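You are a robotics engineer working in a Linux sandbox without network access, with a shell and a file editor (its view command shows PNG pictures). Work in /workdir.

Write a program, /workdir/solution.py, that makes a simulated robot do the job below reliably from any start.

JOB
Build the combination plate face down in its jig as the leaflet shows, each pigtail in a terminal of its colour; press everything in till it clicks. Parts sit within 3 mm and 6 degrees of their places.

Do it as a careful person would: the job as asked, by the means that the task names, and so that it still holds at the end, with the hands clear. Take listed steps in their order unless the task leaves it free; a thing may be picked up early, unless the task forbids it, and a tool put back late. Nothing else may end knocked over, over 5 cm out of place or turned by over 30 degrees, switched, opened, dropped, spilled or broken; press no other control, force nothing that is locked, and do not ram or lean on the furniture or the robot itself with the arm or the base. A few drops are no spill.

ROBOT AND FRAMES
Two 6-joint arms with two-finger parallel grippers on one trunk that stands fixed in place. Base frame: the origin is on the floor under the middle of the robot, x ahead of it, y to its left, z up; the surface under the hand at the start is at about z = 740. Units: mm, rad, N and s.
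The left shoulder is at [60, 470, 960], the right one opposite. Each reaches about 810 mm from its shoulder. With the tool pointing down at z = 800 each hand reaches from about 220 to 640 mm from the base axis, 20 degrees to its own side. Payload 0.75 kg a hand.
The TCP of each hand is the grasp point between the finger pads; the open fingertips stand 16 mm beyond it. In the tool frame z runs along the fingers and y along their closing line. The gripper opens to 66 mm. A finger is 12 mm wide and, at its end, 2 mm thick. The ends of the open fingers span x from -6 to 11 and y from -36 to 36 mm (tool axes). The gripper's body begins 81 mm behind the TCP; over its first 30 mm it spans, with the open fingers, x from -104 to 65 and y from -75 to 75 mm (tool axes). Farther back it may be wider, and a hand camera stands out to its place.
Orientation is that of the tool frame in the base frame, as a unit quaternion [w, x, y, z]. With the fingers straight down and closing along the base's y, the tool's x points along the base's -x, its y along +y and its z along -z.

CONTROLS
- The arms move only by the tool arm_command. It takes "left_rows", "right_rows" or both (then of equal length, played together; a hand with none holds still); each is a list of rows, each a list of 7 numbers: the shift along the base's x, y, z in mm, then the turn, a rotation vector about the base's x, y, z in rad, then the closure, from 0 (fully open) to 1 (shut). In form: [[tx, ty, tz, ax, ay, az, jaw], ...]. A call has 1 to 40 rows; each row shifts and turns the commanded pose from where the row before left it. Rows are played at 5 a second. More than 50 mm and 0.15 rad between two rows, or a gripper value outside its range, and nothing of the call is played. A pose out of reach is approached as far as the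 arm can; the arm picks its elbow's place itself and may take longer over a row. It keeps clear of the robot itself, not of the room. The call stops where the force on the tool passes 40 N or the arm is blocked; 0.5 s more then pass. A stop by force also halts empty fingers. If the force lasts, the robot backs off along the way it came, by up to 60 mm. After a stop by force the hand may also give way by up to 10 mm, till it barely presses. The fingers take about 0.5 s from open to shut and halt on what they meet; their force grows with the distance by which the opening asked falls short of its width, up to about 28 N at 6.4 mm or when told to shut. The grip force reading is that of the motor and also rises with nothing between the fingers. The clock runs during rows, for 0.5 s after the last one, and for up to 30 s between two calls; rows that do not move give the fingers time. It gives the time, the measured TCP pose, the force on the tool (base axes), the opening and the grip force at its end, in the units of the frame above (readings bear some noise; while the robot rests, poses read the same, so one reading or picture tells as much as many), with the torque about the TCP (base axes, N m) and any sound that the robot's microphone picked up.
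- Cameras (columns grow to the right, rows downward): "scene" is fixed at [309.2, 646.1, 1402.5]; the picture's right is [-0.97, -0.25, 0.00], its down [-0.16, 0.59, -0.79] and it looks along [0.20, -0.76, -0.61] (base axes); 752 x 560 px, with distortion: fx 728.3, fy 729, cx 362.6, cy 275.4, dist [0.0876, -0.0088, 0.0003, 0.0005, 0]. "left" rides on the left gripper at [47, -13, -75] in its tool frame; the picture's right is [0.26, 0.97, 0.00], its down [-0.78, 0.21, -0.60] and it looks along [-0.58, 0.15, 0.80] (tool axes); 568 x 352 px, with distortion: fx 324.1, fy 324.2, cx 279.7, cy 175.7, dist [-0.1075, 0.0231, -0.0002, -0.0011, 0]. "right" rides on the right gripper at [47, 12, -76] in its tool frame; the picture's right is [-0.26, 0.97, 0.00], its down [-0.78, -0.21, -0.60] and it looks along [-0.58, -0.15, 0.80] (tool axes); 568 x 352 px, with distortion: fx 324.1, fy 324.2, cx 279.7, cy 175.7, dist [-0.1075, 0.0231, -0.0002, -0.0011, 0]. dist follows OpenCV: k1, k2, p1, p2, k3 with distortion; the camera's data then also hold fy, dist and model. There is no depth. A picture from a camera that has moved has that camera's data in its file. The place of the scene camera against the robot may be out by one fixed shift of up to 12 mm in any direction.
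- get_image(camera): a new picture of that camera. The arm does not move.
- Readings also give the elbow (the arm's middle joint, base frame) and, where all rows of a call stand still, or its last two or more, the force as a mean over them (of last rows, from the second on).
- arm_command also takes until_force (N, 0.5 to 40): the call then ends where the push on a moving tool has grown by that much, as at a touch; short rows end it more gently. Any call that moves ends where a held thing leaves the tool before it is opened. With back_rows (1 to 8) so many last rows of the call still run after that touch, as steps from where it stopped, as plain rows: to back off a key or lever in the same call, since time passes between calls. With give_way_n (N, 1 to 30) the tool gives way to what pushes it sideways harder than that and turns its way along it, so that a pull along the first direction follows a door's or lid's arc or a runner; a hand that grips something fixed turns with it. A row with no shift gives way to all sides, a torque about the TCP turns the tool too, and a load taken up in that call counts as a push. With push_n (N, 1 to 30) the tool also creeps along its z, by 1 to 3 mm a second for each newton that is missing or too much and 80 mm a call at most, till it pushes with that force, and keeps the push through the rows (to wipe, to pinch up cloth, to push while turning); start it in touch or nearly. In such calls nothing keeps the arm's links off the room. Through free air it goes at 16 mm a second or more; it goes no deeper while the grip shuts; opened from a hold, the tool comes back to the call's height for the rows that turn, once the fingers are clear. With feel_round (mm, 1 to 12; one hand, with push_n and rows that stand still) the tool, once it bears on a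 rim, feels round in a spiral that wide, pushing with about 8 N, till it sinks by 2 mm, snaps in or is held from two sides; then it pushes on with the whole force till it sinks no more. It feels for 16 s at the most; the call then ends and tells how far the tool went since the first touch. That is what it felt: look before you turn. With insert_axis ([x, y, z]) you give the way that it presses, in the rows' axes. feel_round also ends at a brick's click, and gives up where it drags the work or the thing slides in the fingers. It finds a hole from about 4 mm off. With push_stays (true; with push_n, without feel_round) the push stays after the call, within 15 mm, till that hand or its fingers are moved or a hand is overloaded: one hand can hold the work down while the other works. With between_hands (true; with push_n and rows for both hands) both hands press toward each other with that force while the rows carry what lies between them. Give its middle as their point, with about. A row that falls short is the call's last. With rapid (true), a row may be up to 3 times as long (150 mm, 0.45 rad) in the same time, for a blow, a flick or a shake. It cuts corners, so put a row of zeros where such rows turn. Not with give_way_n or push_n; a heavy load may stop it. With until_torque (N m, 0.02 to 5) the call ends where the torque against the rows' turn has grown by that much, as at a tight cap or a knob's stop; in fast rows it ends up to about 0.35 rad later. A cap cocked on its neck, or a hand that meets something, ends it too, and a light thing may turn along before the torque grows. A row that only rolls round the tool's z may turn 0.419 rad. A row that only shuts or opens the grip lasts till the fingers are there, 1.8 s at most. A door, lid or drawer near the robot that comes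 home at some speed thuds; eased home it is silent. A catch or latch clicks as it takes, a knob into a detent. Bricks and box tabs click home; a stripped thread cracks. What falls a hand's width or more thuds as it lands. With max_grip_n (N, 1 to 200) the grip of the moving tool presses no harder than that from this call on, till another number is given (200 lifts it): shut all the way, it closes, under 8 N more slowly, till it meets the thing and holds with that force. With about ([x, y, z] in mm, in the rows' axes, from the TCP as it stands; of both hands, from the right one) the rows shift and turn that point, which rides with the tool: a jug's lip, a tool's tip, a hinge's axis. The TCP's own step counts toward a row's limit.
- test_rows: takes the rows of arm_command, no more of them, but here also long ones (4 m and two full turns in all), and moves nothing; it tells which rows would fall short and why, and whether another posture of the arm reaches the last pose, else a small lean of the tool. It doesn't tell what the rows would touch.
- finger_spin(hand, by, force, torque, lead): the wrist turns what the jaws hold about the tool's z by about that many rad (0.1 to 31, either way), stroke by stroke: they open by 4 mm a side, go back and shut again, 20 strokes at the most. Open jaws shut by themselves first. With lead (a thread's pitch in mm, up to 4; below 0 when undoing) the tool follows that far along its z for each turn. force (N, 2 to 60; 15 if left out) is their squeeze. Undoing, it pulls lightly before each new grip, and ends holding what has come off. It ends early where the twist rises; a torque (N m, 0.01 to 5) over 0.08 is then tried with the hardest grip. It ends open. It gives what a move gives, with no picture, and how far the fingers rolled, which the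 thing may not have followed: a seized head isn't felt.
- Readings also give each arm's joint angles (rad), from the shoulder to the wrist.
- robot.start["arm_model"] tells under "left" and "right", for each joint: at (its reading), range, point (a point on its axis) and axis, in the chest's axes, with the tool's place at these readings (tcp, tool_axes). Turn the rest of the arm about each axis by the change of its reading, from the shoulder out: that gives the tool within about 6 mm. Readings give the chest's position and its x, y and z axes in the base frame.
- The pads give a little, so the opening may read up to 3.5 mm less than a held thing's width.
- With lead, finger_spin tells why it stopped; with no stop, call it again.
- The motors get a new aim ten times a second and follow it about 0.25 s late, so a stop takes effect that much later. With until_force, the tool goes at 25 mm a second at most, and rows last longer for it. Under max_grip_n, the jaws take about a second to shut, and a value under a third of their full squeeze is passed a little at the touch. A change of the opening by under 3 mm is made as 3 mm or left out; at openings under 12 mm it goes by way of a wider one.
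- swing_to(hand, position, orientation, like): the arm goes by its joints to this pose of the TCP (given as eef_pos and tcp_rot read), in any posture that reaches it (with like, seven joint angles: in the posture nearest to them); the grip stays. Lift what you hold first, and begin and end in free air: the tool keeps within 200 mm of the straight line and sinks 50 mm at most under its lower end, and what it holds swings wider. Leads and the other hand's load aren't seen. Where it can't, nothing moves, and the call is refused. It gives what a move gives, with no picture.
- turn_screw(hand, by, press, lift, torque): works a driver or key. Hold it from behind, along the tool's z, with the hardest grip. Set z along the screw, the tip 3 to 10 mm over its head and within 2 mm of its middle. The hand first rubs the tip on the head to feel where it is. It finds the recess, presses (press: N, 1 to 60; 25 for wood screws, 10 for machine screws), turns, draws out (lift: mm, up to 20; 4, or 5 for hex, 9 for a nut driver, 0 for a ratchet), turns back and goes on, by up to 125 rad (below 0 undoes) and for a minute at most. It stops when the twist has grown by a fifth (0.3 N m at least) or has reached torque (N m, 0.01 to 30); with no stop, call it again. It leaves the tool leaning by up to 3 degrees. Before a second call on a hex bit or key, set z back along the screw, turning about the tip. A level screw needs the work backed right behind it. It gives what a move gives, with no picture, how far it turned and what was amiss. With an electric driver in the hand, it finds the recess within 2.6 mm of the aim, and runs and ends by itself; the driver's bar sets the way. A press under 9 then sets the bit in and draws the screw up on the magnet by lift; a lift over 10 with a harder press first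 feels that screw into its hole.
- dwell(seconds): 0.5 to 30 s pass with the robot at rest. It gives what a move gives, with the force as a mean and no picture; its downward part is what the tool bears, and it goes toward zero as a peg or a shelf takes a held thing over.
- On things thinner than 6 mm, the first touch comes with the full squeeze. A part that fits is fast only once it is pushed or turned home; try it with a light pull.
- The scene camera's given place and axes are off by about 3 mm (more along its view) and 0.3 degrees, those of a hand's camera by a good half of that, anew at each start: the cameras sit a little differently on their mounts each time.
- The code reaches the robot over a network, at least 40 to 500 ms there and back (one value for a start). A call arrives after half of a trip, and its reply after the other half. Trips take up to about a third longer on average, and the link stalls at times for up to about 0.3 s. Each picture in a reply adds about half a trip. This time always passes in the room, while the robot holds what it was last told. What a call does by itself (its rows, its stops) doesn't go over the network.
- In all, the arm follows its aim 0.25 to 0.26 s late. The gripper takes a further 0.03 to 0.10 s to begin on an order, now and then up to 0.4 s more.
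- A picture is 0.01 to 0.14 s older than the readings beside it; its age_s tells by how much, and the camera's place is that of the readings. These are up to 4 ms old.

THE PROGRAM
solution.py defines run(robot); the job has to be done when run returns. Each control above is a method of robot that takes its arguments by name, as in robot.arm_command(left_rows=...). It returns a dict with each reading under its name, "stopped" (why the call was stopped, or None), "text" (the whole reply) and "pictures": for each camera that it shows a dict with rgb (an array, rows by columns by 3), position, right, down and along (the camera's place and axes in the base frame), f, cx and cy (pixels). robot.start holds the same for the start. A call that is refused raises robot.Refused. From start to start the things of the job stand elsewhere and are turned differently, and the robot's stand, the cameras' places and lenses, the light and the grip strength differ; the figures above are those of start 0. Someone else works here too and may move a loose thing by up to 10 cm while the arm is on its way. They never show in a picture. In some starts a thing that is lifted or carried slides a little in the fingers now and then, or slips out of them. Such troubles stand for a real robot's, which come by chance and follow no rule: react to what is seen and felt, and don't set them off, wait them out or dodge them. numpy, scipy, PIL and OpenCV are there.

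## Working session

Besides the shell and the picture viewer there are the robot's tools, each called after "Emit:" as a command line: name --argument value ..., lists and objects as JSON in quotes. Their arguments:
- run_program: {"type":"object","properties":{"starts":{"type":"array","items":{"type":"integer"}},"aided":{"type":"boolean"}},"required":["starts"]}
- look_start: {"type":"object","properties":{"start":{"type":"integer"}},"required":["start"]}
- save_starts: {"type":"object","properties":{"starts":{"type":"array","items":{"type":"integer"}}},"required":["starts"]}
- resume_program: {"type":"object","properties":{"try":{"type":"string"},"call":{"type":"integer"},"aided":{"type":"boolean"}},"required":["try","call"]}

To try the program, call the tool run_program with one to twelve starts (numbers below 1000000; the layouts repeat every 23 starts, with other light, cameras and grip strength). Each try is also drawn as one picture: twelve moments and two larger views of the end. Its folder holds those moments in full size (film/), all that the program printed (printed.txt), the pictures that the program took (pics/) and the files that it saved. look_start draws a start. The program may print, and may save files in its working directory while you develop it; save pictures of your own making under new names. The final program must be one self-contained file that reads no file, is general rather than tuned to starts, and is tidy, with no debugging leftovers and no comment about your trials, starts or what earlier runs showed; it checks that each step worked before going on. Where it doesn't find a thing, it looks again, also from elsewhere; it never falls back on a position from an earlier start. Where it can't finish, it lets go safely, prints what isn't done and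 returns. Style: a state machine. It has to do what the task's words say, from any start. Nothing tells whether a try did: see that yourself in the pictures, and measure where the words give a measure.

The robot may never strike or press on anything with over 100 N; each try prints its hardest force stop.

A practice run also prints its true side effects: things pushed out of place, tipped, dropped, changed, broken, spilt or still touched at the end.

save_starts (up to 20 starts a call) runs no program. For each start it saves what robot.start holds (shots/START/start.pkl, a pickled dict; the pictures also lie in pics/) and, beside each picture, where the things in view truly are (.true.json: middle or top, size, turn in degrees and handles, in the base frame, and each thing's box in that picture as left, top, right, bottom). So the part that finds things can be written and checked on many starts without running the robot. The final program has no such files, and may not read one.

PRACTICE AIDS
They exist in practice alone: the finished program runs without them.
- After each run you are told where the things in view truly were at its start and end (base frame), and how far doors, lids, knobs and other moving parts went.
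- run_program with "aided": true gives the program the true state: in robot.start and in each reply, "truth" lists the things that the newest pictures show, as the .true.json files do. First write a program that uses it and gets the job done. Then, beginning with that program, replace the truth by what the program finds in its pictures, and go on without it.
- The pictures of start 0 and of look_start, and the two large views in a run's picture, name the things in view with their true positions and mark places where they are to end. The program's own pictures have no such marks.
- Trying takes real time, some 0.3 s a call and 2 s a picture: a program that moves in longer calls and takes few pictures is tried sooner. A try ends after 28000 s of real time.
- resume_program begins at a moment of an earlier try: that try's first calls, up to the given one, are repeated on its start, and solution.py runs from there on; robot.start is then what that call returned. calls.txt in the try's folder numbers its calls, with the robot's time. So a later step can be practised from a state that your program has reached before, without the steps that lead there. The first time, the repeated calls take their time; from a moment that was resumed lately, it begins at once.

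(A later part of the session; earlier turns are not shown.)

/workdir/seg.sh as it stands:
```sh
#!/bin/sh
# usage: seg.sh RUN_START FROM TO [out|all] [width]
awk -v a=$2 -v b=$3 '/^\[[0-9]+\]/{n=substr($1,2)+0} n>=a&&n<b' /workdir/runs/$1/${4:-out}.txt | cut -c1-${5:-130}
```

```bash
cd /workdir; cat src/40_motion.py src/50_plan.py
```

```text
# ---------------------------------------------------------------------------
# Moving one arm.
# ---------------------------------------------------------------------------

# A joint rests this far (rad) from its command: it sags under weight and trails by its friction.
SAG = np.array([0.0, 3.3, 2.0, 11.0, 8.0, 0.0]) * 1e-3
FRICTION = np.array([2.8, 10.0, 6.0, 2.8, 5.0, 2.3]) * 1e-3
FRICTION_PER_TORQUE = np.array([0.0, 1.4, 0.0, 0.0, 0.0, 0.0]) * 1e-3
STIFFNESS = np.array([300.0, 265.0, 227.0, 60.0, 60.0, 30.0]) * 1e3
SEVEN = [0, 1, 3, 4, 5, 6]
SHOULDER = 1


def between(A, B, step, turn=0.1):
    """Poses along the straight way from A to B, without A."""
    twist = difference(B, A)
    count = max(1, math.ceil(max(np.linalg.norm(twist[:3]) / step, np.linalg.norm(twist[3:]) / turn)))
    return [nudged(A, twist * k / count) for k in range(1, count + 1)]


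class Arm:
    """One arm. Poses given to it and taken from it are true poses, not those that it reads."""

    def __init__(self, robot, side, heard):
        self.robot, self.side, self.chain, self.heard = robot, side, Chain(side), heard
        self.offsets, self.base = np.zeros(6), np.eye(4)
        self.read(robot.start)
        self.given_mount = inverse(self.chain.tool(self.q)) @ View(robot.start['pictures'][side]).T
        self.mount = self.given_mount
        self.direction = np.ones(6)
        self.trim, self.give = np.zeros((2, 6)), np.zeros(6)
        self.command = self.q - self.lag(self.q)
        self.jaw = 0.0
        self.load = self.grip = None

    def read(self, reply):
        side = self.side
        q = np.array(reply[side + '_joint angles'])[SEVEN]
        w, x, y, z = reply[side + '_tcp_rot']
        self.q = self.fuse(q, pose(reply[side + '_eef_pos'], Rotation.from_quat([x, y, z, w]).as_matrix()))
        self.opening = reply[side + '_gripper_width']
        self.wrench = np.r_[reply[side + '_wrist_force'], np.multiply(reply[side + '_wrist_torque'], 1000)]
        self.heard += [reply['heard']] if reply.get('heard') else []
        self.reply = reply

    def fuse(self, q, T):
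        """The joint angles that agree best with a reading of the joints and one of the pose."""
        scale = np.array([0.15] * 3 + [0.001] * 3)
        J = self.chain.jacobian(q) / scale[:, None]
        return q + np.linalg.solve(J.T @ J + np.eye(6) / 0.0007 ** 2, J.T @ (difference(T, self.chain.tool(q)) / scale))

    def tool(self, q=None):
        return self.base @ self.chain.tool((self.q if q is None else q) + self.offsets)

    def joints(self, T):
        return self.chain.joints(inverse(self.base) @ T)[0] - self.offsets

    def reaches(self, T, stretch=0.0):
        """Whether a pose is in reach; a stretch of 1 uses up the margin that plans leave."""
        q, distance = self.chain.joints(inverse(self.base) @ T)
        return (distance < REACH + 4 * stretch) & ((q > JOINT_MIN - 0.05 * stretch)
                                                   & (q < JOINT_MAX + 0.05 * stretch)).all(-1)

    def within_reach(self, T):
        """The pose, drawn toward the shoulder if it lies too far from it."""
        wrist = apply(inverse(self.base) @ T, [0, 0, -HAND]) - self.chain.shoulder
        longest = math.sqrt(max((REACH + 1) ** 2 - wrist[2] ** 2, 1.0))
        return shifted(T, np.r_[wrist[:2], 0] * min(longest / np.linalg.norm(wrist[:2]) - 1, 0))

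    def lag(self, q):
        torques = self.chain.weight_torques(q)
        friction = FRICTION + FRICTION_PER_TORQUE * np.abs(torques)
        return SAG * torques - self.direction * friction + np.where(self.direction > 0, *self.trim) + self.give

    def learn_lag(self, moved):
        """Adapt the lag of the joints that have just moved through free air and come to rest."""
        surprise = np.clip(self.q - self.command - self.lag(self.q), -0.01, 0.01) * moved
        self.trim += 0.2 * surprise * np.array([self.direction > 0, self.direction < 0])

    def play(self, commands, hold=0, **options):
        """Send joint commands as rows; False if the arm was stopped."""
        rows, T = [], self.chain.tool(self.command)
        for command in commands:
            command = np.minimum(command, COMMAND_MAX)
            for step in between(T, self.chain.tool(command), 48, 0.14):
                rows.append([float(v) for v in difference(step, T)] + [self.jaw])
                T = step
            self.command = command
        rows += [[0.0] * 6 + [self.jaw]] * hold
        for first in range(0, len(rows), 40):
            self.read(self.robot.arm_command(**{self.side + '_rows': rows[first:first + 40]}, **options))
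            if self.reply['stopped'] or 'out of reach' in self.reply['text']:
                self.command, self.give = self.q, np.zeros(6)
                return False
        return True

    def follow(self, path, hold=0, **options):
        """Go through these joint angles, allowing for sag and friction."""
        commands, last = [], self.q
        for q in path:
            moves = np.abs(q - last) > 0.0015
            self.direction = np.where(moves, np.sign(q - last), self.direction)
            last = np.where(moves, q, last)
            commands.append(q - self.lag(q))
        return self.play(commands, hold, **options)

    def go(self, T, step=25.0, hold=0, **options):
        ways = between(self.tool(), T, step)
        return self.follow([self.joints(self.within_reach(way)) for way in ways], hold, **options)

    def miss(self, goal, point):
        """The twist, taken at a point of the tool, that is still needed to reach the goal."""
        T = self.tool()
        return np.r_[apply(goal, point) - apply(T, point), difference(goal, T)[3:]]

    def correct(self, miss, point):
        """The command that makes up for a small miss. The shoulder never rises for it: it sticks too hard."""
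        scale = np.array([0.15, 0.15, 1.0, 0.01, 0.01, 0.01])
        reluctance = np.diag(1 / np.square([0.004, 0.002, 0.002, 0.01, 0.01, 0.01]))
        J = self.chain.jacobian(self.q + self.offsets, apply(self.tool(), point)) / scale[:, None]
        step = np.linalg.solve(J.T @ J + reluctance, J.T @ (miss / scale))
        if step[SHOULDER] < 0:
            J[:, SHOULDER] = 0
            step = np.linalg.solve(J.T @ J + reluctance, J.T @ (miss / scale))
        moves = np.abs(step) > 0.0007
        self.direction = np.where(moves, np.sign(step), self.direction)
        return np.where(moves, self.q + step - self.lag(self.q), self.command), step * moves

    def settle(self, goal, point, tolerance=0.5, tries=6):
        """Bring a point of the tool over the place that it has at the goal; return the miss that is left."""
        for _ in range(tries):
            if np.linalg.norm(self.miss(goal, point)[:2]) < tolerance:
                break
            before, (command, step) = self.q, self.correct(self.miss(goal, point), point)
            self.play([command], hold=1)
            self.learn_lag((step != 0) & (((self.q - before) * self.direction > 0.001) | (np.abs(step) > 0.0015)))
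        return np.linalg.norm(self.miss(goal, point)[:2])

    def creep(self, shift):
        """Shift the command a little way, keeping the corrections that it holds."""
        change, old_lag = self.joints(shifted(self.tool(), shift)) - self.q, self.lag(self.q)
        if change[SHOULDER] < 0:
            change = self.joints(shifted(self.tool(), shift * UP)) - self.q
        self.direction = np.where(np.abs(change) > 0.0007, np.sign(change), self.direction)
        start = self.command + old_lag - self.lag(self.q)
        return self.play([start + change / 2, start + change], hold=1)

    def approach(self, goal, point, tolerance=0.5):
        """Come down to the goal, so that the joints' friction is known, and settle there."""
        self.go(shifted(goal, 6 * UP), 6)
        self.go(goal, 3, hold=1)
        return self.settle(goal, point, tolerance)

    def lower(self, goal, point):
        """Steer a point of the tool down to its place at the goal, or until it is borne; return the height left."""
        start, asked = self.miss(goal, point)[2], 0.0
        miss = self.miss(goal, point)
        while miss[2] < -0.7 and asked - (miss[2] - start) < 7:
            depth = np.clip(-miss[2], 1.5, 4.0)
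            asked += depth
            if not self.creep(np.r_[0.7 * miss[:2], -depth]):
                break
            miss = self.miss(goal, point)
            note('      lower', miss[:3], self.wrench[2], level=2)
        return -miss[2]

    def rise(self, height, step=6.0):
        return self.go(shifted(self.tool(), height * UP), step)

    def press(self, force, point, over, sunk):
        """Bear down with this force at a point of the tool that has sunk so far, and keep it over a place."""
        tool, start = self.tool(), self.command
        at = apply(tool, point)
        give = force * self.chain.jacobian(self.q + self.offsets, at)[2] / STIFFNESS
        end = self.command = start + self.q - self.joints(shifted(tool, sunk * UP)) + self.give - give
        self.give = give
        if np.linalg.norm((over - at)[:2]) > 0.5:
            end = self.correct(np.r_[(over - at)[:2], np.zeros(4)], point)[0]
        self.command = start
        return self.play([start + (end - start) * k / 3 for k in (1, 2, 3)], hold=1)

    def relax(self):
        self.give = np.zeros(6)
        self.play([self.q - self.lag(self.q)], hold=1)

    def open_to(self, opening, **options):
        self.jaw = float(np.clip(1 - opening / FULL_OPENING, 0, 1))
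        self.play([], hold=3, **options)

    def swing(self, q):
        """Go to these joint angles by an absolute order, which puts the command in step again."""
        self.direction = np.sign(q - self.q)
        self.command = q - self.lag(q)
        T = self.chain.tool(self.command)
        x, y, z, w = Rotation.from_matrix(T[:3, :3]).as_quat()
        self.read(self.robot.swing_to(hand=self.side, position=T[:3, 3].tolist(), orientation=[w, x, y, z],
                                      like=np.insert(self.command, 2, 0.0).tolist()))

    def look(self):
        view = View(self.robot.get_image(camera=self.side)['pictures'][self.side])
        view.arm, view.q = self, self.fuse(self.q, view.T @ inverse(self.given_mount))
        view.T = self.tool(view.q) @ self.mount
        view.cover(finger(self.opening), self.tool(view.q), 7)
        return view


class Calibration:
    """Finds the jig's pose, and each arm's joint offsets, footing and camera mount, from views of the jig."""

    ARM_SPREAD = np.r_[1.0 * DEG, 0.5 * DEG, 0.5 * DEG, [2.5 * DEG] * 3, [2.0] * 3, [0.17 * DEG] * 3,
                       [1.0] * 3, [0.3 * DEG] * 3]
    JIG_SPREAD = np.array([30.0, 30.0, 0.3, 0.1 * DEG, 0.1 * DEG, 10 * DEG])
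    FLOOR = np.diag(np.square([0.25] * 3 + [0.001] * 3))

    def __init__(self, arms, jig):
        self.arms, self.first_jig, self.jig = arms, jig, jig
        self.x = np.zeros(18 * len(arms) + 6)
        self.seen = []

    def add(self, view, fit):
        if fit:
            note('   ', view.arm.side, view.q.round(1), '%.2f %d' % (fit.support, fit.count), twist(fit.T, self.jig), level=2)
            covariance = 4 * np.linalg.inv(fit.information + spread(10, 5)) + self.FLOOR
            whiten = np.linalg.inv(np.linalg.cholesky(covariance))
            self.seen.append((view.arm, view.q, inverse(view.T) @ fit.T, whiten))
            self.solve()

    def count(self, arm):
        return sum(seen[0] is arm for seen in self.seen)

    def solve(self):
        prior = np.diag(1 / np.square(np.r_[np.tile(self.ARM_SPREAD, len(self.arms)), self.JIG_SPREAD]))
        for tolerance in (100, 100, 10, 5, 5):
            H, g = prior.copy(), -prior @ self.x
            for arm, q, relative, whiten in self.seen:
                miss, J = self._miss(arm, q, relative)
                miss, J = whiten @ miss, whiten @ J
                trust = 1 / (1 + miss @ miss / tolerance ** 2)
                H += trust * J.T @ J
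                g -= trust * J.T @ miss
            self.x += np.linalg.solve(H, g)
            self.jig = nudged(self.first_jig, self.x[-6:])
            for arm, x in zip(self.arms, self.x[:-6].reshape(-1, 18)):
                arm.offsets = x[:6].copy()
                arm.mount = nudged(arm.given_mount, x[6:12])
                arm.base = nudged(pose(arm.chain.shoulder), x[12:]) @ pose(-arm.chain.shoulder)

    def _miss(self, arm, q, relative):
        tool = arm.tool(q)
        camera = tool @ arm.mount
        seen = camera @ relative
        point = seen[:3, 3]

        def rigid(axes, pivot):
            return np.block([[axes, np.cross(axes.T, point - pivot).T], [np.zeros((3, 3)), axes]])

        J = np.zeros((6, len(self.x)))
        first = 18 * self.arms.index(arm)
        J[:, first:first + 18] = np.hstack([arm.chain.jacobian(q + arm.offsets, point),
                                            rigid(tool[:3, :3], camera[:3, 3]), rigid(np.eye(3), arm.chain.shoulder)])
        J[:, -6:] = -np.eye(6)
        return difference(seen, self.jig), J


# ---------------------------------------------------------------------------
# What stands on the table, and ways round it.
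# ---------------------------------------------------------------------------

TRAVEL_GAP = 35.0
LIFT = 25.0
REGRIP_COST = 4.0


class Terrain:
    """A map of how high things stand, in cells of one millimetre."""

    WIDENING = (1, 4, 10)

    def __init__(self, ground, things):
        self.height = ground.copy()
        for shape, T in things:
            self._add(shape, T)
        railed = np.maximum(self.height, np.where(ground > TABLE_Z, np.float32(TRAY_RAIL), 0))
        self.widened = [cv2.dilate(railed if grade else self.height, disc(radius))
                        for grade, radius in enumerate(self.WIDENING)]

    def _add(self, shape, T):
        for solid in shape.bulk:
            corners = apply(T, solid)
            low = np.clip(np.floor(corners[:, :2].min(0) - MAP_ORIGIN), 0, MAP_SIZE).astype(int)
            high = np.clip(np.ceil(corners[:, :2].max(0) - MAP_ORIGIN) + 1, 0, MAP_SIZE).astype(int)
            cells = np.moveaxis(np.mgrid[low[0]:high[0], low[1]:high[1]], 0, -1) + MAP_ORIGIN
            planes = ConvexHull(corners).equations
            slope = np.where(np.abs(planes[:, 2]) < 1e-6, 1e-6, planes[:, 2])
            level = -(cells @ planes[:, :2].T + planes[:, 3]) / slope
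            top, bottom = level[..., slope > 0].min(-1), level[..., slope < 0].max(-1)
            patch = self.height[low[0]:high[0], low[1]:high[1]]
            np.maximum(patch, np.where(top >= bottom, top, 0), out=patch)

    def gap(self, points, grade):
        """How far above the map the points lie; a higher grade keeps a wider margin."""
        cells = np.clip(np.rint(points[..., :2] - MAP_ORIGIN), 0, np.subtract(MAP_SIZE, 1)).astype(np.int32)
        return points[..., 2] - self.widened[min(grade, 2)][cells[..., 0], cells[..., 1]]

    def hand_gap(self, tools, opening, grade=0, load=None):
        """The least gap under a hand, and what it carries, for each of a stack of tool poses."""
        tips, rest = hand_points(opening)
        turns, places = np.swapaxes(tools[..., :3, :3], -1, -2), tools[..., None, :3, 3]
        tips = tips if load is None else np.vstack([tips, load])
        return np.minimum(self.gap(tips @ turns + places, grade).min(-1),
                          self.gap(rest @ turns + places, grade + 1).min(-1) - 3)


def route(arm, goal, terrain, opening, load=None):
    """Joint angles that lead from where the arm is to the goal, well above what stands between."""
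    first, last = arm.q, arm.joints(goal)
    count = 2 + int(np.abs((last - first) / [0.04, 0.05, 0.08, 0.1, 0.1, 0.12]).max())
    tools = np.array([arm.tool(q) for q in np.linspace(first, last, count)])
    lifts = np.maximum(TRAVEL_GAP - terrain.hand_gap(tools, opening, 2, load), 0)
    lifts = ndimage.uniform_filter1d(ndimage.maximum_filter1d(lifts, 5, mode='nearest'), 3, mode='nearest')
    raised = [shifted(T, lift * UP) for T, lift in zip(tools, lifts)]
    ways = between(tools[0], raised[0], 15) + raised[1:] + between(raised[-1], goal, 20)
    return [arm.joints(arm.within_reach(T)) for T in ways]


def posture_cost(arm, tools):
    """How awkward each of a stack of tool poses is; infinite where the arm can't take it and lift from it."""
    q, distance = arm.chain.joints(inverse(arm.base) @ tools)
    lifted = tools.copy()
    lifted[..., 2, 3] += LIFT
    lean = np.arccos(np.clip(-tools[..., 2, 2], -1, 1))
    cost = (2 * lean ** 2 + (np.maximum(distance - 570, 0) / 35) ** 2 + 0.2 * q[..., 3] ** 2
            + 0.6 * (q[..., 5] / JOINT_MAX[5]) ** 4 + 3 * np.maximum(0.6 - q[..., 4], 0)
            + 5 * np.maximum(q[..., SHOULDER] - 1.08, 0))
    return np.where(arm.reaches(tools) & arm.reaches(lifted) & (lean < 60 * DEG), cost, np.inf)


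def grip_costs(arms, holds, places, terrain):
    """Cost of each grip on a part at each of these places, as [place, arm, grip]."""
    tools = np.array(places)[:, None] @ np.array([grip.T for grip in holds])
    costs = np.stack([posture_cost(arm, tools) for arm in arms], 1)
    sizes = np.array([(grip.width, grip.opening) for grip in holds])
    for size in np.unique(sizes, axis=0):
        where = np.nonzero(np.isfinite(costs).any(1) & (sizes == size).all(1))
        for first in range(0, len(where[0]), 500):
            place, grip = (index[first:first + 500] for index in where)
            for opening, grade, penalty in ((size[0], 0, np.inf), (size[1], 0, np.inf), (size[1], 1, 0.8)):
                tight = terrain.hand_gap(tools[place, grip], opening, grade) < 0
                costs[place[tight], :, grip[tight]] += penalty
                place, grip = place[~tight], grip[~tight]
    return costs


class Move:
    """One carry: which arm takes the part by which grip, from what pose to what pose."""

    def __init__(self, arm, grip, source, target, final, cost):
        self.arm, self.grip, self.source, self.target, self.final, self.cost = arm, grip, source, target, final, cost


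def plan_move(arms, holds, sources, goals, stops, terrain, fitting):
    """The first carry on the cheapest way from one of the sources to one of the goals, or None.

    All places are pairs of a pose and an extra cost. At a stop the part may be set down for a new grip.
    """
    def costs(places):
        extra = np.array([cost for _, cost in places])
        return grip_costs(arms, holds, [T for T, _ in places], terrain) + extra[:, None, None]

    if not goals:
        return None
    own = np.array([grip.cost for grip in holds])
    at_source = costs(sources) + own
    onward = costs(goals) + np.where([grip.fits or not fitting for grip in holds], 0, np.inf)
    if stops and (at_source.min(0) + onward.min(0)).min() > REGRIP_COST + at_source.min():
        at_stop, ahead = costs(stops), onward.min(0)
        for _ in range(3):
            rest = (at_stop + own + ahead).min((1, 2), keepdims=True) + REGRIP_COST
            ahead = np.minimum(ahead, (at_stop + rest).min(0))
        onward = np.concatenate([onward, at_stop + rest])
    total = at_source.min(0) + onward.min(0)
    arm, grip = np.unravel_index(np.argmin(total), total.shape)
    if not np.isfinite(total[arm, grip]):
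        return None
    source, target = np.argmin(at_source[:, arm, grip]), np.argmin(onward[:, arm, grip])
    move = Move(arms[arm], holds[grip], sources[source][0], (goals + stops)[target][0], target < len(goals),
                total[arm, grip])
    note('  move', arms[arm].side, 'cost %.1f' % total[arm, grip], 'width', move.grip.width, 'own', move.grip.cost, 'lean', [round(tilt_of(T @ move.grip.T @ pose(rotation=DOWN)) / DEG) for T in (move.source, move.target)], move.final, move.target[:3, 3].round())
    return move


def viewpoints(arm, target, distance):
    """A stack of tool poses from which the arm's camera has the target in the middle of its picture."""
    toward = heading(target - arm.chain.shoulder)
    leans = [(0, 0)] + [(turn, lean) for lean in (15, 30, 45) for turn in range(-135, 181, 45)]
    turns = np.array([rot_z(toward + turn * DEG) @ rot_y(-lean * DEG) @ rot_z(-turn * DEG) @ DOWN @ rot_z(roll * DEG)
                      for turn, lean in leans for roll in range(-150, 151, 25)])
    tools = np.tile(np.eye(4), (len(turns), 1, 1))
    tools[:, :3, :3] = turns
    tools[:, :3, 3] = target - turns @ apply(arm.mount, unit([0, -0.12, 1]) * distance)
    return tools


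HAND_SHAPE = Shape(hand_solids(40), spacing=50)


def sees_past(worker, arm, tool, target):
    """Whether an arm can go to this tool pose clear of the working arm, and see the target past its hand."""
    into, (elbow, wrist) = inverse(worker.tool()), worker.chain.links(worker.q)[2][2:4]
    if HAND_SHAPE.hides(apply(into @ tool, arm.mount[:3, 3]), apply(into, circle(target, 10, 6))).mean() > 0.3:
        return False
    points = np.vstack(hand_points(FULL_OPENING))[::4]
    for q in np.linspace(arm.joints(tool), arm.q, 5)[:-1]:
        world = apply(arm.tool(q), points)
        forearm = np.linalg.norm(world[:, None] - np.linspace(elbow, wrist, 8), axis=-1).min()
        if forearm < 90 or HAND_SHAPE.clearance(apply(into, world)).min() < 40:
            return False
    return True
```

```bash
cd /workdir; ./seg.sh 038_start0 300 420 out 150; echo; ./seg.sh 038_start20 1180 1330 out 150
```

```text
[306] Step: fit module
  locate socket 0.64 n354 [484.6  -6.1 786.2] moved [-0.9 -2.2 -1.5 | -2.4 -0.4 -0.3]
  rings socket 0.11, next switch 0.44
  locate plate 0.90 n494 [484.6 -30.5 763.2] moved [-0.0 -1.0 1.3 | 0.3 0.1 -0.2]
  sits plate [-0.5 -0.6 1.3 | 0.4 0.1 -0.2]
  sits socket [-0.1 0.7 9.7 | -1.3 0.7 0.7]
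  move right cost 0.8 width 40 own 0.0 lean [19, 20] True [485.  -7. 760.]
  hover 0.82 n179 [0.3 0.8 -0.4 | 2.1 0.3 0.4]
  take miss 1.0 left -0.2 [0.2 0.4 -0.2 | 0.1 0.2 -0.1]
    width 39.3 of 40
      (342 arm_command: stopped in row 4 (right hand): the force on the tool passed its limit at 40 N (the readings are from after the stop); the comm
  pressed 30 Fz 3 [9.2 9.1 5.7 5.1 4.3 3.2 3.1 2.4] []
  held 0.52 n289 [-1.8 2.1 -4.6 | 3.5 0.6 -0.4] dist 215
  held 0.47 n279 [1.2 2.4 4.2 | 2.5 -0.9 -0.5] dist 225
  held 0.56 n202 [0.1 1.5 -0.2 | 3.2 0.1 0.2] dist 232
[368] Trouble: the socket has turned too far in the hand
  set down left 3.0
[384] Step: fit module
  locate socket 0.62 n423 [336.7 -30.5 762.3] moved [-1.2 -2.0 2.3 | -1.8 2.3 0.3]
  rings socket 0.19, next switch 0.52
  locate plate 0.27 n387 [484.9 -29.9 755.9] moved [0.4 1.7 -6.0 | -0.3 0.1 0.1]
  locate plate 0.28 n421 [487.3 -31.7 755.1] moved [2.8 -0.1 -6.7 | -0.1 0.1 0.3]
  locate plate 0.21 n504 [485.3 -30.  755.5] moved [0.8 1.6 -6.4 | 0.1 0.2 0.3]
[415] Trouble: the plate was not seen well
[416] Step: fit module
  locate socket 0.59 n397 [336.8 -31.  761.4] moved [0.1 -1.1 -0.9 | -2.3 0.1 -0.5]
  rings socket 0.10, next switch 0.50
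  locate plate 0.29 n366 [485.1 -31.7 755.5] moved [0.6 -0.1 -6.3 | -0.1 0.2 0.2]
  locate plate 0.21 n446 [485.5 -31.8 756.3] moved [1.0 -0.2 -5.5 | 0.2 0.0 -0.7]
  locate plate 0.20 n437 [485.2 -29.9 756. ] moved [0.7 1.6 -5.9 | -0.3 0.1 0.0]

[1219] Trouble: the yellow pigtail has turned too far in the hand
  held 0.79 n66 [-7.2 -7.2 12.6 | -10.8 9.2 0.6] dist 211
  held 0.82 n61 [0.0 -0.9 0.9 | -2.8 1.0 -0.1] dist 215
  held 0.79 n62 [0.6 0.3 0.4 | 2.5 -1.9 0.1] dist 215
  held 0.78 n61 [-0.4 0.1 0.0 | -0.4 0.7 -0.0] dist 214
  enter miss 0.6 [0.6 0.1 17.0 | -0.4 0.6 0.2]
  entered left 1.7 [0.1 -0.2 1.7 | -0.4 0.4 -0.0] 3.0
[1274] Step: fit pigtail
  locate plate 0.91 n600 [487.9  21.6 762.6] moved [-0.6 0.5 0.7 | -0.1 -0.2 -0.3]
  sits plate [-0.3 0.1 0.8 | -0.1 -0.2 0.1]
  locate yellow pigtail 0.76 n108 [ 510.4 -209.4  787.6] moved [-0.2 0.1 -2.6 | -2.9 1.6 0.2]
  move right cost 0.7 width 3.5 own 0.0 lean [16, 20] True [496.  -2. 780.]
  hover 0.78 n85 [0.9 0.8 0.3 | -0.3 0.4 -0.0]
  take miss 0.5 left -0.9 [-0.7 -0.1 -1.0 | 0.2 -0.1 -0.7]
    width 2.2 of 3.5
  held 0.84 n76 [-0.5 0.1 1.2 | 3.0 -0.2 0.0] dist 208
  held 0.67 n71 [1.0 3.1 -6.1 | 5.1 -1.6 -0.2] dist 215
[1324] Trouble: the yellow pigtail has turned too far in the hand
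  held 0.87 n66 [-2.6 -0.8 7.0 | -2.0 4.6 0.0] dist 259
  held 0.81 n63 [0.6 0.1 0.2 | -0.2 -0.4 -0.0] dist 270
  enter miss 0.8 [0.7 0.4 18.6 | -0.2 0.0 0.0]
  entered left 1.7 [0.2 0.6 1.7 | 0.2 -0.1 -0.1] 2.7
```

```bash
cd /workdir; ./seg.sh 038_start20 1180 1220 all 170 | head -50; cat src/20_arm.py
```

```text
[1219] Trouble: the yellow pigtail has turned too far in the hand
  held 0.79 n66 [-7.2 -7.2 12.6 | -10.8 9.2 0.6] dist 211
  held 0.82 n61 [0.0 -0.9 0.9 | -2.8 1.0 -0.1] dist 215
  held 0.79 n62 [0.6 0.3 0.4 | 2.5 -1.9 0.1] dist 215
  held 0.78 n61 [-0.4 0.1 0.0 | -0.4 0.7 -0.0] dist 214
  enter miss 0.6 [0.6 0.1 17.0 | -0.4 0.6 0.2]
      lower [ -1.07  -0.64 -13.57] 1.9
      lower [-0.94 -0.56 -9.39] 3.5
      lower [ 0.12 -0.1  -6.14] 2.9
      lower [-0.03 -0.04 -2.23] 3.4
      lower [-0.08  0.18 -0.16] 3.0
  entered left 1.7 [0.1 -0.2 1.7 | -0.4 0.4 -0.0] 3.0


# ---------------------------------------------------------------------------
# The arms' kinematics and the hand's shape.
# ---------------------------------------------------------------------------

UPPER_ARM = np.array([59.55, 0.0, 300.0])
FOREARM = 300.0
HAND = 199.72
REACH = 599.0
JOINT_MIN = np.array([-1.2, -1.7, 0.2, -2.6, 0.2, -2.95])
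JOINT_MAX = np.array([2.6, 1.16, 2.9, 2.6, 2.1, 2.95])
COMMAND_MAX = np.array([3.1, 1.215, 3.1, 3.1, 2.19, 3.04])
WRIST_TO_TOOL = rot_y(math.pi / 2)
FULL_OPENING = 66.0


class Chain:
    """Kinematics of one six-joint arm; the left one mirrors the right."""

    def __init__(self, side):
        self.sign = 1.0 if side == 'right' else -1.0
        self.shoulder = np.array([60.0, -470.0 * self.sign, 960.0])

    def links(self, q):
        """The tool's pose, the six joint axes and a point on each."""
        g = self.sign
        upper = rot_z(g * q[0]) @ rot_y(q[1])
        lower = upper @ rot_y(q[2] - math.pi / 2)
        hand = lower @ rot_x(g * q[3]) @ rot_y(q[4])
        elbow = self.shoulder + upper @ UPPER_ARM
        wrist = elbow + lower[:, 0] * FOREARM
        tool = pose(wrist + hand[:, 0] * HAND, hand @ rot_x(g * q[5]) @ WRIST_TO_TOOL)
        axes = np.array([g * UP, upper[:, 1], upper[:, 1], g * lower[:, 0], hand[:, 1], g * hand[:, 0]])
        return tool, axes, np.array([self.shoulder, self.shoulder, elbow, wrist, wrist, wrist])

    def tool(self, q):
        return self.links(q)[0]

    def jacobian(self, q, point=None):
        """Twist of the hand, taken at a point, per unit of each joint."""
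        tool, axes, points = self.links(q)
        point = tool[:3, 3] if point is None else point
        return np.vstack([np.cross(axes, point - points).T, axes.T])

    def joints(self, T):
        """Joint angles for one tool pose or a stack of them, and the wrist's distance from the shoulder."""
        wrist = T[..., :3, 3] - T[..., :3, 2] * HAND - self.shoulder
        upper, bend = np.linalg.norm(UPPER_ARM), math.atan2(UPPER_ARM[0], UPPER_ARM[2])
        distance = np.linalg.norm(wrist, axis=-1)
        d = np.clip(distance, 50.0, upper + FOREARM - 0.01)
        waist = np.arctan2(wrist[..., 1], wrist[..., 0])
        shoulder = (np.arccos(wrist[..., 2] / distance) - bend
                    - np.arccos((upper ** 2 + d * d - FOREARM ** 2) / (2 * upper * d)))
        elbow = math.pi + bend - np.arccos((upper ** 2 + FOREARM ** 2 - d * d) / (2 * upper * FOREARM))
        lower = Rotation.from_euler('ZY', np.stack([waist, shoulder + elbow - math.pi / 2], -1).reshape(-1, 2))
        M = lower.inv().as_matrix().reshape(T[..., :3, :3].shape) @ T[..., :3, :3] @ WRIST_TO_TOOL.T
        twist, roll = np.arctan2(M[..., 1, 0], -M[..., 2, 0]), np.arctan2(M[..., 0, 1], M[..., 0, 2])
        pitch = np.arccos(np.clip(M[..., 0, 0], -1, 1))
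        g = self.sign
        return np.stack([g * waist, shoulder, elbow, g * twist, pitch, g * roll], -1), distance

    def weight_torques(self, q):
        """About what torque, in N m, the arm's own weight puts on each joint."""
        tool, axes, points = self.links(q)
        masses = ((0.8, (points[1] + points[2]) / 2, 2), (0.7, (points[2] + points[3]) / 2, 3),
                  (0.9, apply(tool, [0, 0, -120]), 6))
        return sum(kg * 9.81e-3 * (np.cross(centre - points, -UP) * axes).sum(1) * (np.arange(6) < carriers)
                   for kg, centre, carriers in masses)


def finger(opening):
    """The two fingers in the tool frame, as convex solids."""
    taper = [box(-2.3 - 0.215 * d, 7.3 + 0.228 * d, 0, 1.2 + 0.4 * d, 16 - d, 16 - d) for d in range(0, 81, 10)]
    knuckle = [(21, -41), (26, -46), (29.5, -50.7), (31, -54.8), (30, -58.5), (25, -63), (18, -67), (10, -50)]
    parts = [np.vstack(pair) for pair in zip(taper[:-1], taper[1:])]
    parts += [prism(knuckle, y, y + 9) for y in (0, 9, 18)]
    return mirrored([p + [0, opening / 2, 0] for p in parts], 1)


def surface(solids, spacing):
    """Points spread over the faces of convex solids."""
    points = []
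    for solid in solids:
        for a, b, c in solid[ConvexHull(solid).simplices]:
            n = math.ceil(2 * max(np.linalg.norm([b - a, c - a, c - b], axis=1)) / spacing)
            points += [a + (b - a) * i / n + (c - a) * j / n for i in range(n + 1) for j in range(n + 1 - i)]
    points = np.array(points)
    kept = np.unique(np.round(points / spacing), axis=0, return_index=True)[1]
    return np.unique(np.vstack([points[kept]] + list(solids)), axis=0)


def prism(outline, y0, y1):
    """A solid with this outline in x and z."""
    return np.array([(x, y, z) for x, z in outline for y in (y0, y1)], float)


def finger_slice(near, far):
    """The room that one finger takes between two distances from its tip."""
    return np.vstack([box(-np.clip(2.3 + 0.37 * d, 4.5, 27), max(10.5, 7.3 + 0.228 * d), 0, min(2 + 0.44 * d, 27),
                          16 - d, 16 - d) for d in (near, far)])


TIP = np.array([3.0, 0.0, 16.0])
TIP_HALF_WIDTH = 7.5
FINGERTIP = [finger_slice(0, 14), finger_slice(14, 30)]
FINGER_BACK = [finger_slice(30, 56),
               prism([(-24, -40), (21, -40), (30, -53), (30, -58), (18, -75), (-18, -75), (-27, -55)], 0, 27)]
HAND_BODY = [box(-18, 18, -74, 74, -100, -75), box(-40, 34, -36, 36, -235, -95),
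             prism([(-104, -93), (-62, -112), (-40, -112), (-40, -134), (-75, -140), (-113, -117)], -22, 22),
             prism([(30, -84), (52, -70), (64, -82), (53, -94), (30, -94)], -24, 24)]
HAND_POINTS = [surface(FINGERTIP, 3), surface(FINGER_BACK, 6), surface(HAND_BODY, 8)]


def hand_solids(opening):
    return HAND_BODY + mirrored([solid + [0, opening / 2, 0] for solid in FINGERTIP + FINGER_BACK], 1)


def hand_points(opening):
    """Points on the fingertips, and on the rest of a hand with this opening."""
    tips, backs = (np.vstack(mirrored([points + [0, opening / 2, 0]], 1)) for points in HAND_POINTS[:2])
    return tips, np.vstack([backs, HAND_POINTS[2]])
```

```bash
cd /workdir; ./seg.sh 038_start0 325 370 all 260 | head -50; sed -n 335,368p runs/038_start0/calls.txt | cut -c1-150
```

```text
[368] Trouble: the socket has turned too far in the hand
      lower [-0.17 -2.   -7.07] 3.9
      lower [-0.6  -2.09 -6.18] 7.7
      lower [-0.59 -0.98 -3.53] 8.6
      lower [-1.32 -1.25 -2.99] 11.3
  set down left 3.0
335 582.1 s arm_command
336 583.6 s arm_command
337 585.0 s arm_command
338 586.4 s arm_command
339 587.9 s arm_command
340 589.3 s arm_command
341 590.7 s arm_command
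342 592.3 s arm_command
343 593.3 s arm_command
344 594.4 s arm_command
345 596.0 s arm_command
346 597.3 s arm_command
347 598.2 s swing_to
348 602.6 s arm_command
349 603.4 s swing_to
350 603.5 s get_image
351 603.7 s get_image
352 605.1 s arm_command
353 606.3 s arm_command
354 607.3 s arm_command
355 608.4 s arm_command
356 609.4 s arm_command
357 609.5 s get_image
358 609.7 s get_image
359 610.9 s arm_command
360 612.0 s arm_command
361 613.0 s arm_command
362 614.0 s arm_command
363 615.1 s arm_command
364 616.1 s arm_command
365 617.1 s arm_command
366 618.1 s arm_command
367 618.3 s get_image
368 618.5 s get_image
```

```bash
cd /workdir; grep -n "342 arm_command" -B9 -A2 runs/038_start0/all.txt | cut -c1-420; cat exp.py | head -70
```

```text
142-      lower [-0.13 -0.47  0.19] 2.4
143-  take miss 1.0 left -0.2 [0.2 0.4 -0.2 | 0.1 0.2 -0.1]
144-    width 39.3 of 40
145-    press 6 [-0.1 1.6 9.1 | 0.9 1.2 1.0] 6.7 []
146-    press 10 [-0.6 1.0 5.7 | 0.5 1.3 1.0] 7.1 []
147-    press 14 [-0.3 1.0 5.1 | 0.5 1.3 1.1] 12.5 []
148-    press 18 [-0.1 0.5 4.3 | 0.4 1.3 1.0] 15.6 []
149-    press 22 [-0.4 0.0 3.2 | 0.5 1.2 0.9] 17.9 []
150-    press 26 [-0.4 -0.0 3.1 | 0.5 1.2 0.9] 19.2 []
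151:      (342 arm_command: stopped in row 4 (right hand): the force on the tool passed its limit at 40 N (the readings are from after the stop); the commanded pose is now the measured one / None)
152-    press 30 [-0.4 -0.2 2.4 | 0.5 1.0 1.2] 2.6 []
153-  pressed 30 Fz 3 [9.2 9.1 5.7 5.1 4.3 3.2 3.1 2.4] []


import pickle,builtins,zlib,io,traceback,time as _time
_out=open('out.txt','w');_all=open('all.txt','w')
np.set_printoptions(precision=2,suppress=True,linewidth=200)
ROBOT=[None]
def note(*a,level=1):
    for f in (_all,_out)[:3-level]: builtins.print(*a,file=f,flush=True)
def print(*a): note('[%d]'%ROBOT[0].n,*a)
def twist(A,B): return '[%.1f %.1f %.1f | %.1f %.1f %.1f]'%tuple(difference(A,B)*[1,1,1,57.3,57.3,57.3])
_log=open('log.pkl','wb')
def keep(tag,v,**kw):
    pickle.dump(dict(tag=tag,n=ROBOT[0].n,side=v.arm.side,rgb=v.rgb.astype(np.uint8),free=np.packbits(v.free),focal=v.focal,centre=v.centre,dist=v.dist,T=v.T,q=v.q,tool=v.arm.tool(v.q),opening=v.arm.opening,**kw),_log);_log.flush()
class Counter:
    def __init__(s,robot,n=0): s.r=robot;s.n=n;s.start=robot.start;s.Refused=robot.Refused;ROBOT[0]=s
    def __getattr__(s,k):
        f=getattr(s.r,k)
        def g(**kw):
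            s.n+=1;r=f(**kw)
            if r.get('stopped') or r.get('heard') or 'out of reach' in r['text']: note('      (%d %s: %s / %s)'%(s.n,k,r.get('stopped'),r.get('heard')))
            return r
        return g
_G=dict(PLATE=PLATE,FRAME=FRAME,MODULE=MODULE,WIRE=WIRE)
class _P(pickle.Pickler):
    def persistent_id(s,o):
        if isinstance(o,Counter): return 'robot'
        if isinstance(o,Kind): return [k for k in _G if _G[k] is o][0]
        if isinstance(o,type) and globals().get(o.__name__) is o and o.__name__!='Rotation': return o.__name__
class _U(pickle.Unpickler):
    def persistent_load(s,k): return ROBOT[0] if k=='robot' else globals()[k]
def checkpoint(job,state):
    b=io.BytesIO();_P(b).dump((job,state));open('ck%d.pkl'%ROBOT[0].n,'wb').write(zlib.compress(b.getvalue(),1))
def restore(robot,path):
    Counter(robot,int(path.split('ck')[-1][:-4]));return _U(io.BytesIO(zlib.decompress(open(path,'rb').read()))).load()
RESUME=[]
def patch(job,state): return state
def run(robot):
    try:
        if robot.start['time']>0:
            def age(p):
                j=restore(robot,'/workdir/runs/'+p+'.pkl')[0];return abs(max(a.reply['time'] for a in j.arms)-robot.start['time'])+sum(100*np.abs(a.q-np.array(robot.start[a.side+'_joint angles'])[SEVEN]).max() for a in j.arms)
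            job,state=restore(robot,'/workdir/runs/'+min(RESUME,key=age)+'.pkl');job.run(patch(job,state))
        else: Job(Counter(robot)).run()
    except Exception: note(traceback.format_exc())
```

```bash
cd /workdir; grep -n -B14 "yellow pigtail has turned" runs/038_start20/out.txt | head -14 | cut -c1-150; for s in 1 7 9 11 12 20; do grep -B2 "pigtail has turned" runs/038_start$s/out.txt | grep -v "^--" | cut -c1-75 | paste - - - | sed 's/Trouble: the//; s/has turned.*//'; done
```

```text
263-  sits plate [-0.5 -0.5 1.4 | 0.1 -0.1 -0.1]
264-  locate yellow pigtail 0.85 n102 [ 544.  -212.   789.2] moved [-0.6 0.4 0.5 | 0.4 0.5 -0.2]
265-  move right cost 0.8 width 3.5 own 0.0 lean [22, 20] True [498.  -3. 780.]
266-  hover 0.85 n72 [0.3 -0.4 0.0 | -0.5 -0.3 -0.0]
267-  take miss 0.3 left -0.5 [-0.2 -0.5 -0.5 | -0.0 -0.7 0.1]
268-    width 2.2 of 3.5
269-  held 0.70 n64 [-0.4 1.9 2.0 | -0.1 0.6 0.0] dist 208
270-  held 0.69 n59 [1.1 2.5 -2.2 | 2.9 -1.1 -0.0] dist 212
271-  held 0.77 n45 [0.2 1.1 -2.1 | 0.4 0.1 -0.0] dist 214
272-  held 0.70 n67 [0.3 0.4 -0.4 | -0.2 -0.3 0.1] dist 211
273-  enter miss 2.6 [-2.0 -1.7 9.1 | -0.3 1.0 0.1]
274-  entered left 15.1 [0.7 1.2 15.1 | 0.4 0.6 -0.0] -0.2
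275-  pressed 21 Fz 23 [15.1  8.7  8.3  8.4  8.   7.4  5.7  3.2  0.6] []
276-  held 0.72 n50 [2.5 4.5 0.2 | 8.0 -3.1 -0.1] dist 212
  pressed 21 Fz 21 [12.4 11.9 11.5 11.7 11.4 11.1  7.4  3.6  2.5] []	  held 0.73 n102 [10.3 7.9 5.6 | 8.8 -11.3 -0.0] dist 214	[866]  blue pigtail 
    width 2.2 of 3.5	  held 0.57 n95 [5.3 0.1 -1.7 | -0.4 -9.1 -0.9] dist 213	[1357]  white pigtail 
  pressed 21 Fz 19 [15.9 15.6 15.3 15.1 15.  14.9 12.8  9.8  6.1] []	  held 0.54 n94 [9.3 8.1 -0.4 | 11.0 -13.0 -0.1] dist 216	[1030]  white pigtail 
  pressed 21 Fz 21 [15.  14.3 12.8 12.6 12.3 10.5 10.4  8.9  8.4] []	  held 0.52 n59 [6.2 7.4 1.7 | 14.0 -14.3 -0.0] dist 215	[1174]  white pigtail 
  held 0.43 n65 [-0.9 7.9 3.4 | 9.1 -1.3 -0.5] dist 213	  held 0.45 n44 [8.8 12.1 6.1 | 19.9 -19.4 3.2] dist 218	[1303]  white pigtail 
  pressed 21 Fz 17 [ 12.3  11.4  11.4  10.6  10.4   9.4   0.7  -5.6 -16.8] 	  held 0.57 n67 [21.4 1.3 -1.7 | 1.2 -22.0 -0.3] dist 218	[953]  green pigtail 
  held 0.48 n33 [11.7 0.1 1.2 | 0.1 -12.5 0.0] dist 352	[963]  green pigtail 
  pressed 21 Fz 22 [  9.6   9.    9.    5.7   5.7   4.5   2.5  -2.2 -10.4] 	  held 0.47 n97 [7.7 8.6 2.3 | 9.4 -8.5 0.4] dist 213	[1511]  black pigtail 
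  held 0.80 n75 [-1.0 -0.4 1.7 | -1.8 1.5 0.1] dist 211	  held 0.70 n73 [1.3 2.7 -0.2 | 5.5 -2.4 -0.1] dist 210	[1668]  black pigtail 
  pressed 21 Fz 30 [ 12.6  12.3  10.8  10.3   7.8   7.8   3.8 -19.3 -19.3] 	  held 0.44 n75 [-5.9 4.2 4.4 | 15.6 1.9 -0.5] dist 210	[1788]  black pigtail 
  pressed 21 Fz 23 [15.1  8.7  8.3  8.4  8.   7.4  5.7  3.2  0.6] []	  held 0.72 n50 [2.5 4.5 0.2 | 8.0 -3.1 -0.1] dist 212	[1219]  yellow pigtail 
  held 0.84 n76 [-0.5 0.1 1.2 | 3.0 -0.2 0.0] dist 208	  held 0.67 n71 [1.0 3.1 -6.1 | 5.1 -1.6 -0.2] dist 215	[1324]  yellow pigtail 
  held 0.83 n73 [-0.1 -0.2 0.7 | -0.1 -0.0 0.0] dist 208	  held 0.80 n52 [1.3 5.0 -4.3 | 6.4 -1.9 -0.2] dist 216	[1403]  yellow pigtail 
  pressed 21 Fz 23 [ 4.9  4.8  4.6  4.5  4.4  3.8  3.8 -1.8 -2.4] []	  held 0.68 n63 [2.0 7.1 -1.2 | 8.5 -2.1 -0.1] dist 217	[1552]  yellow pigtail 
```

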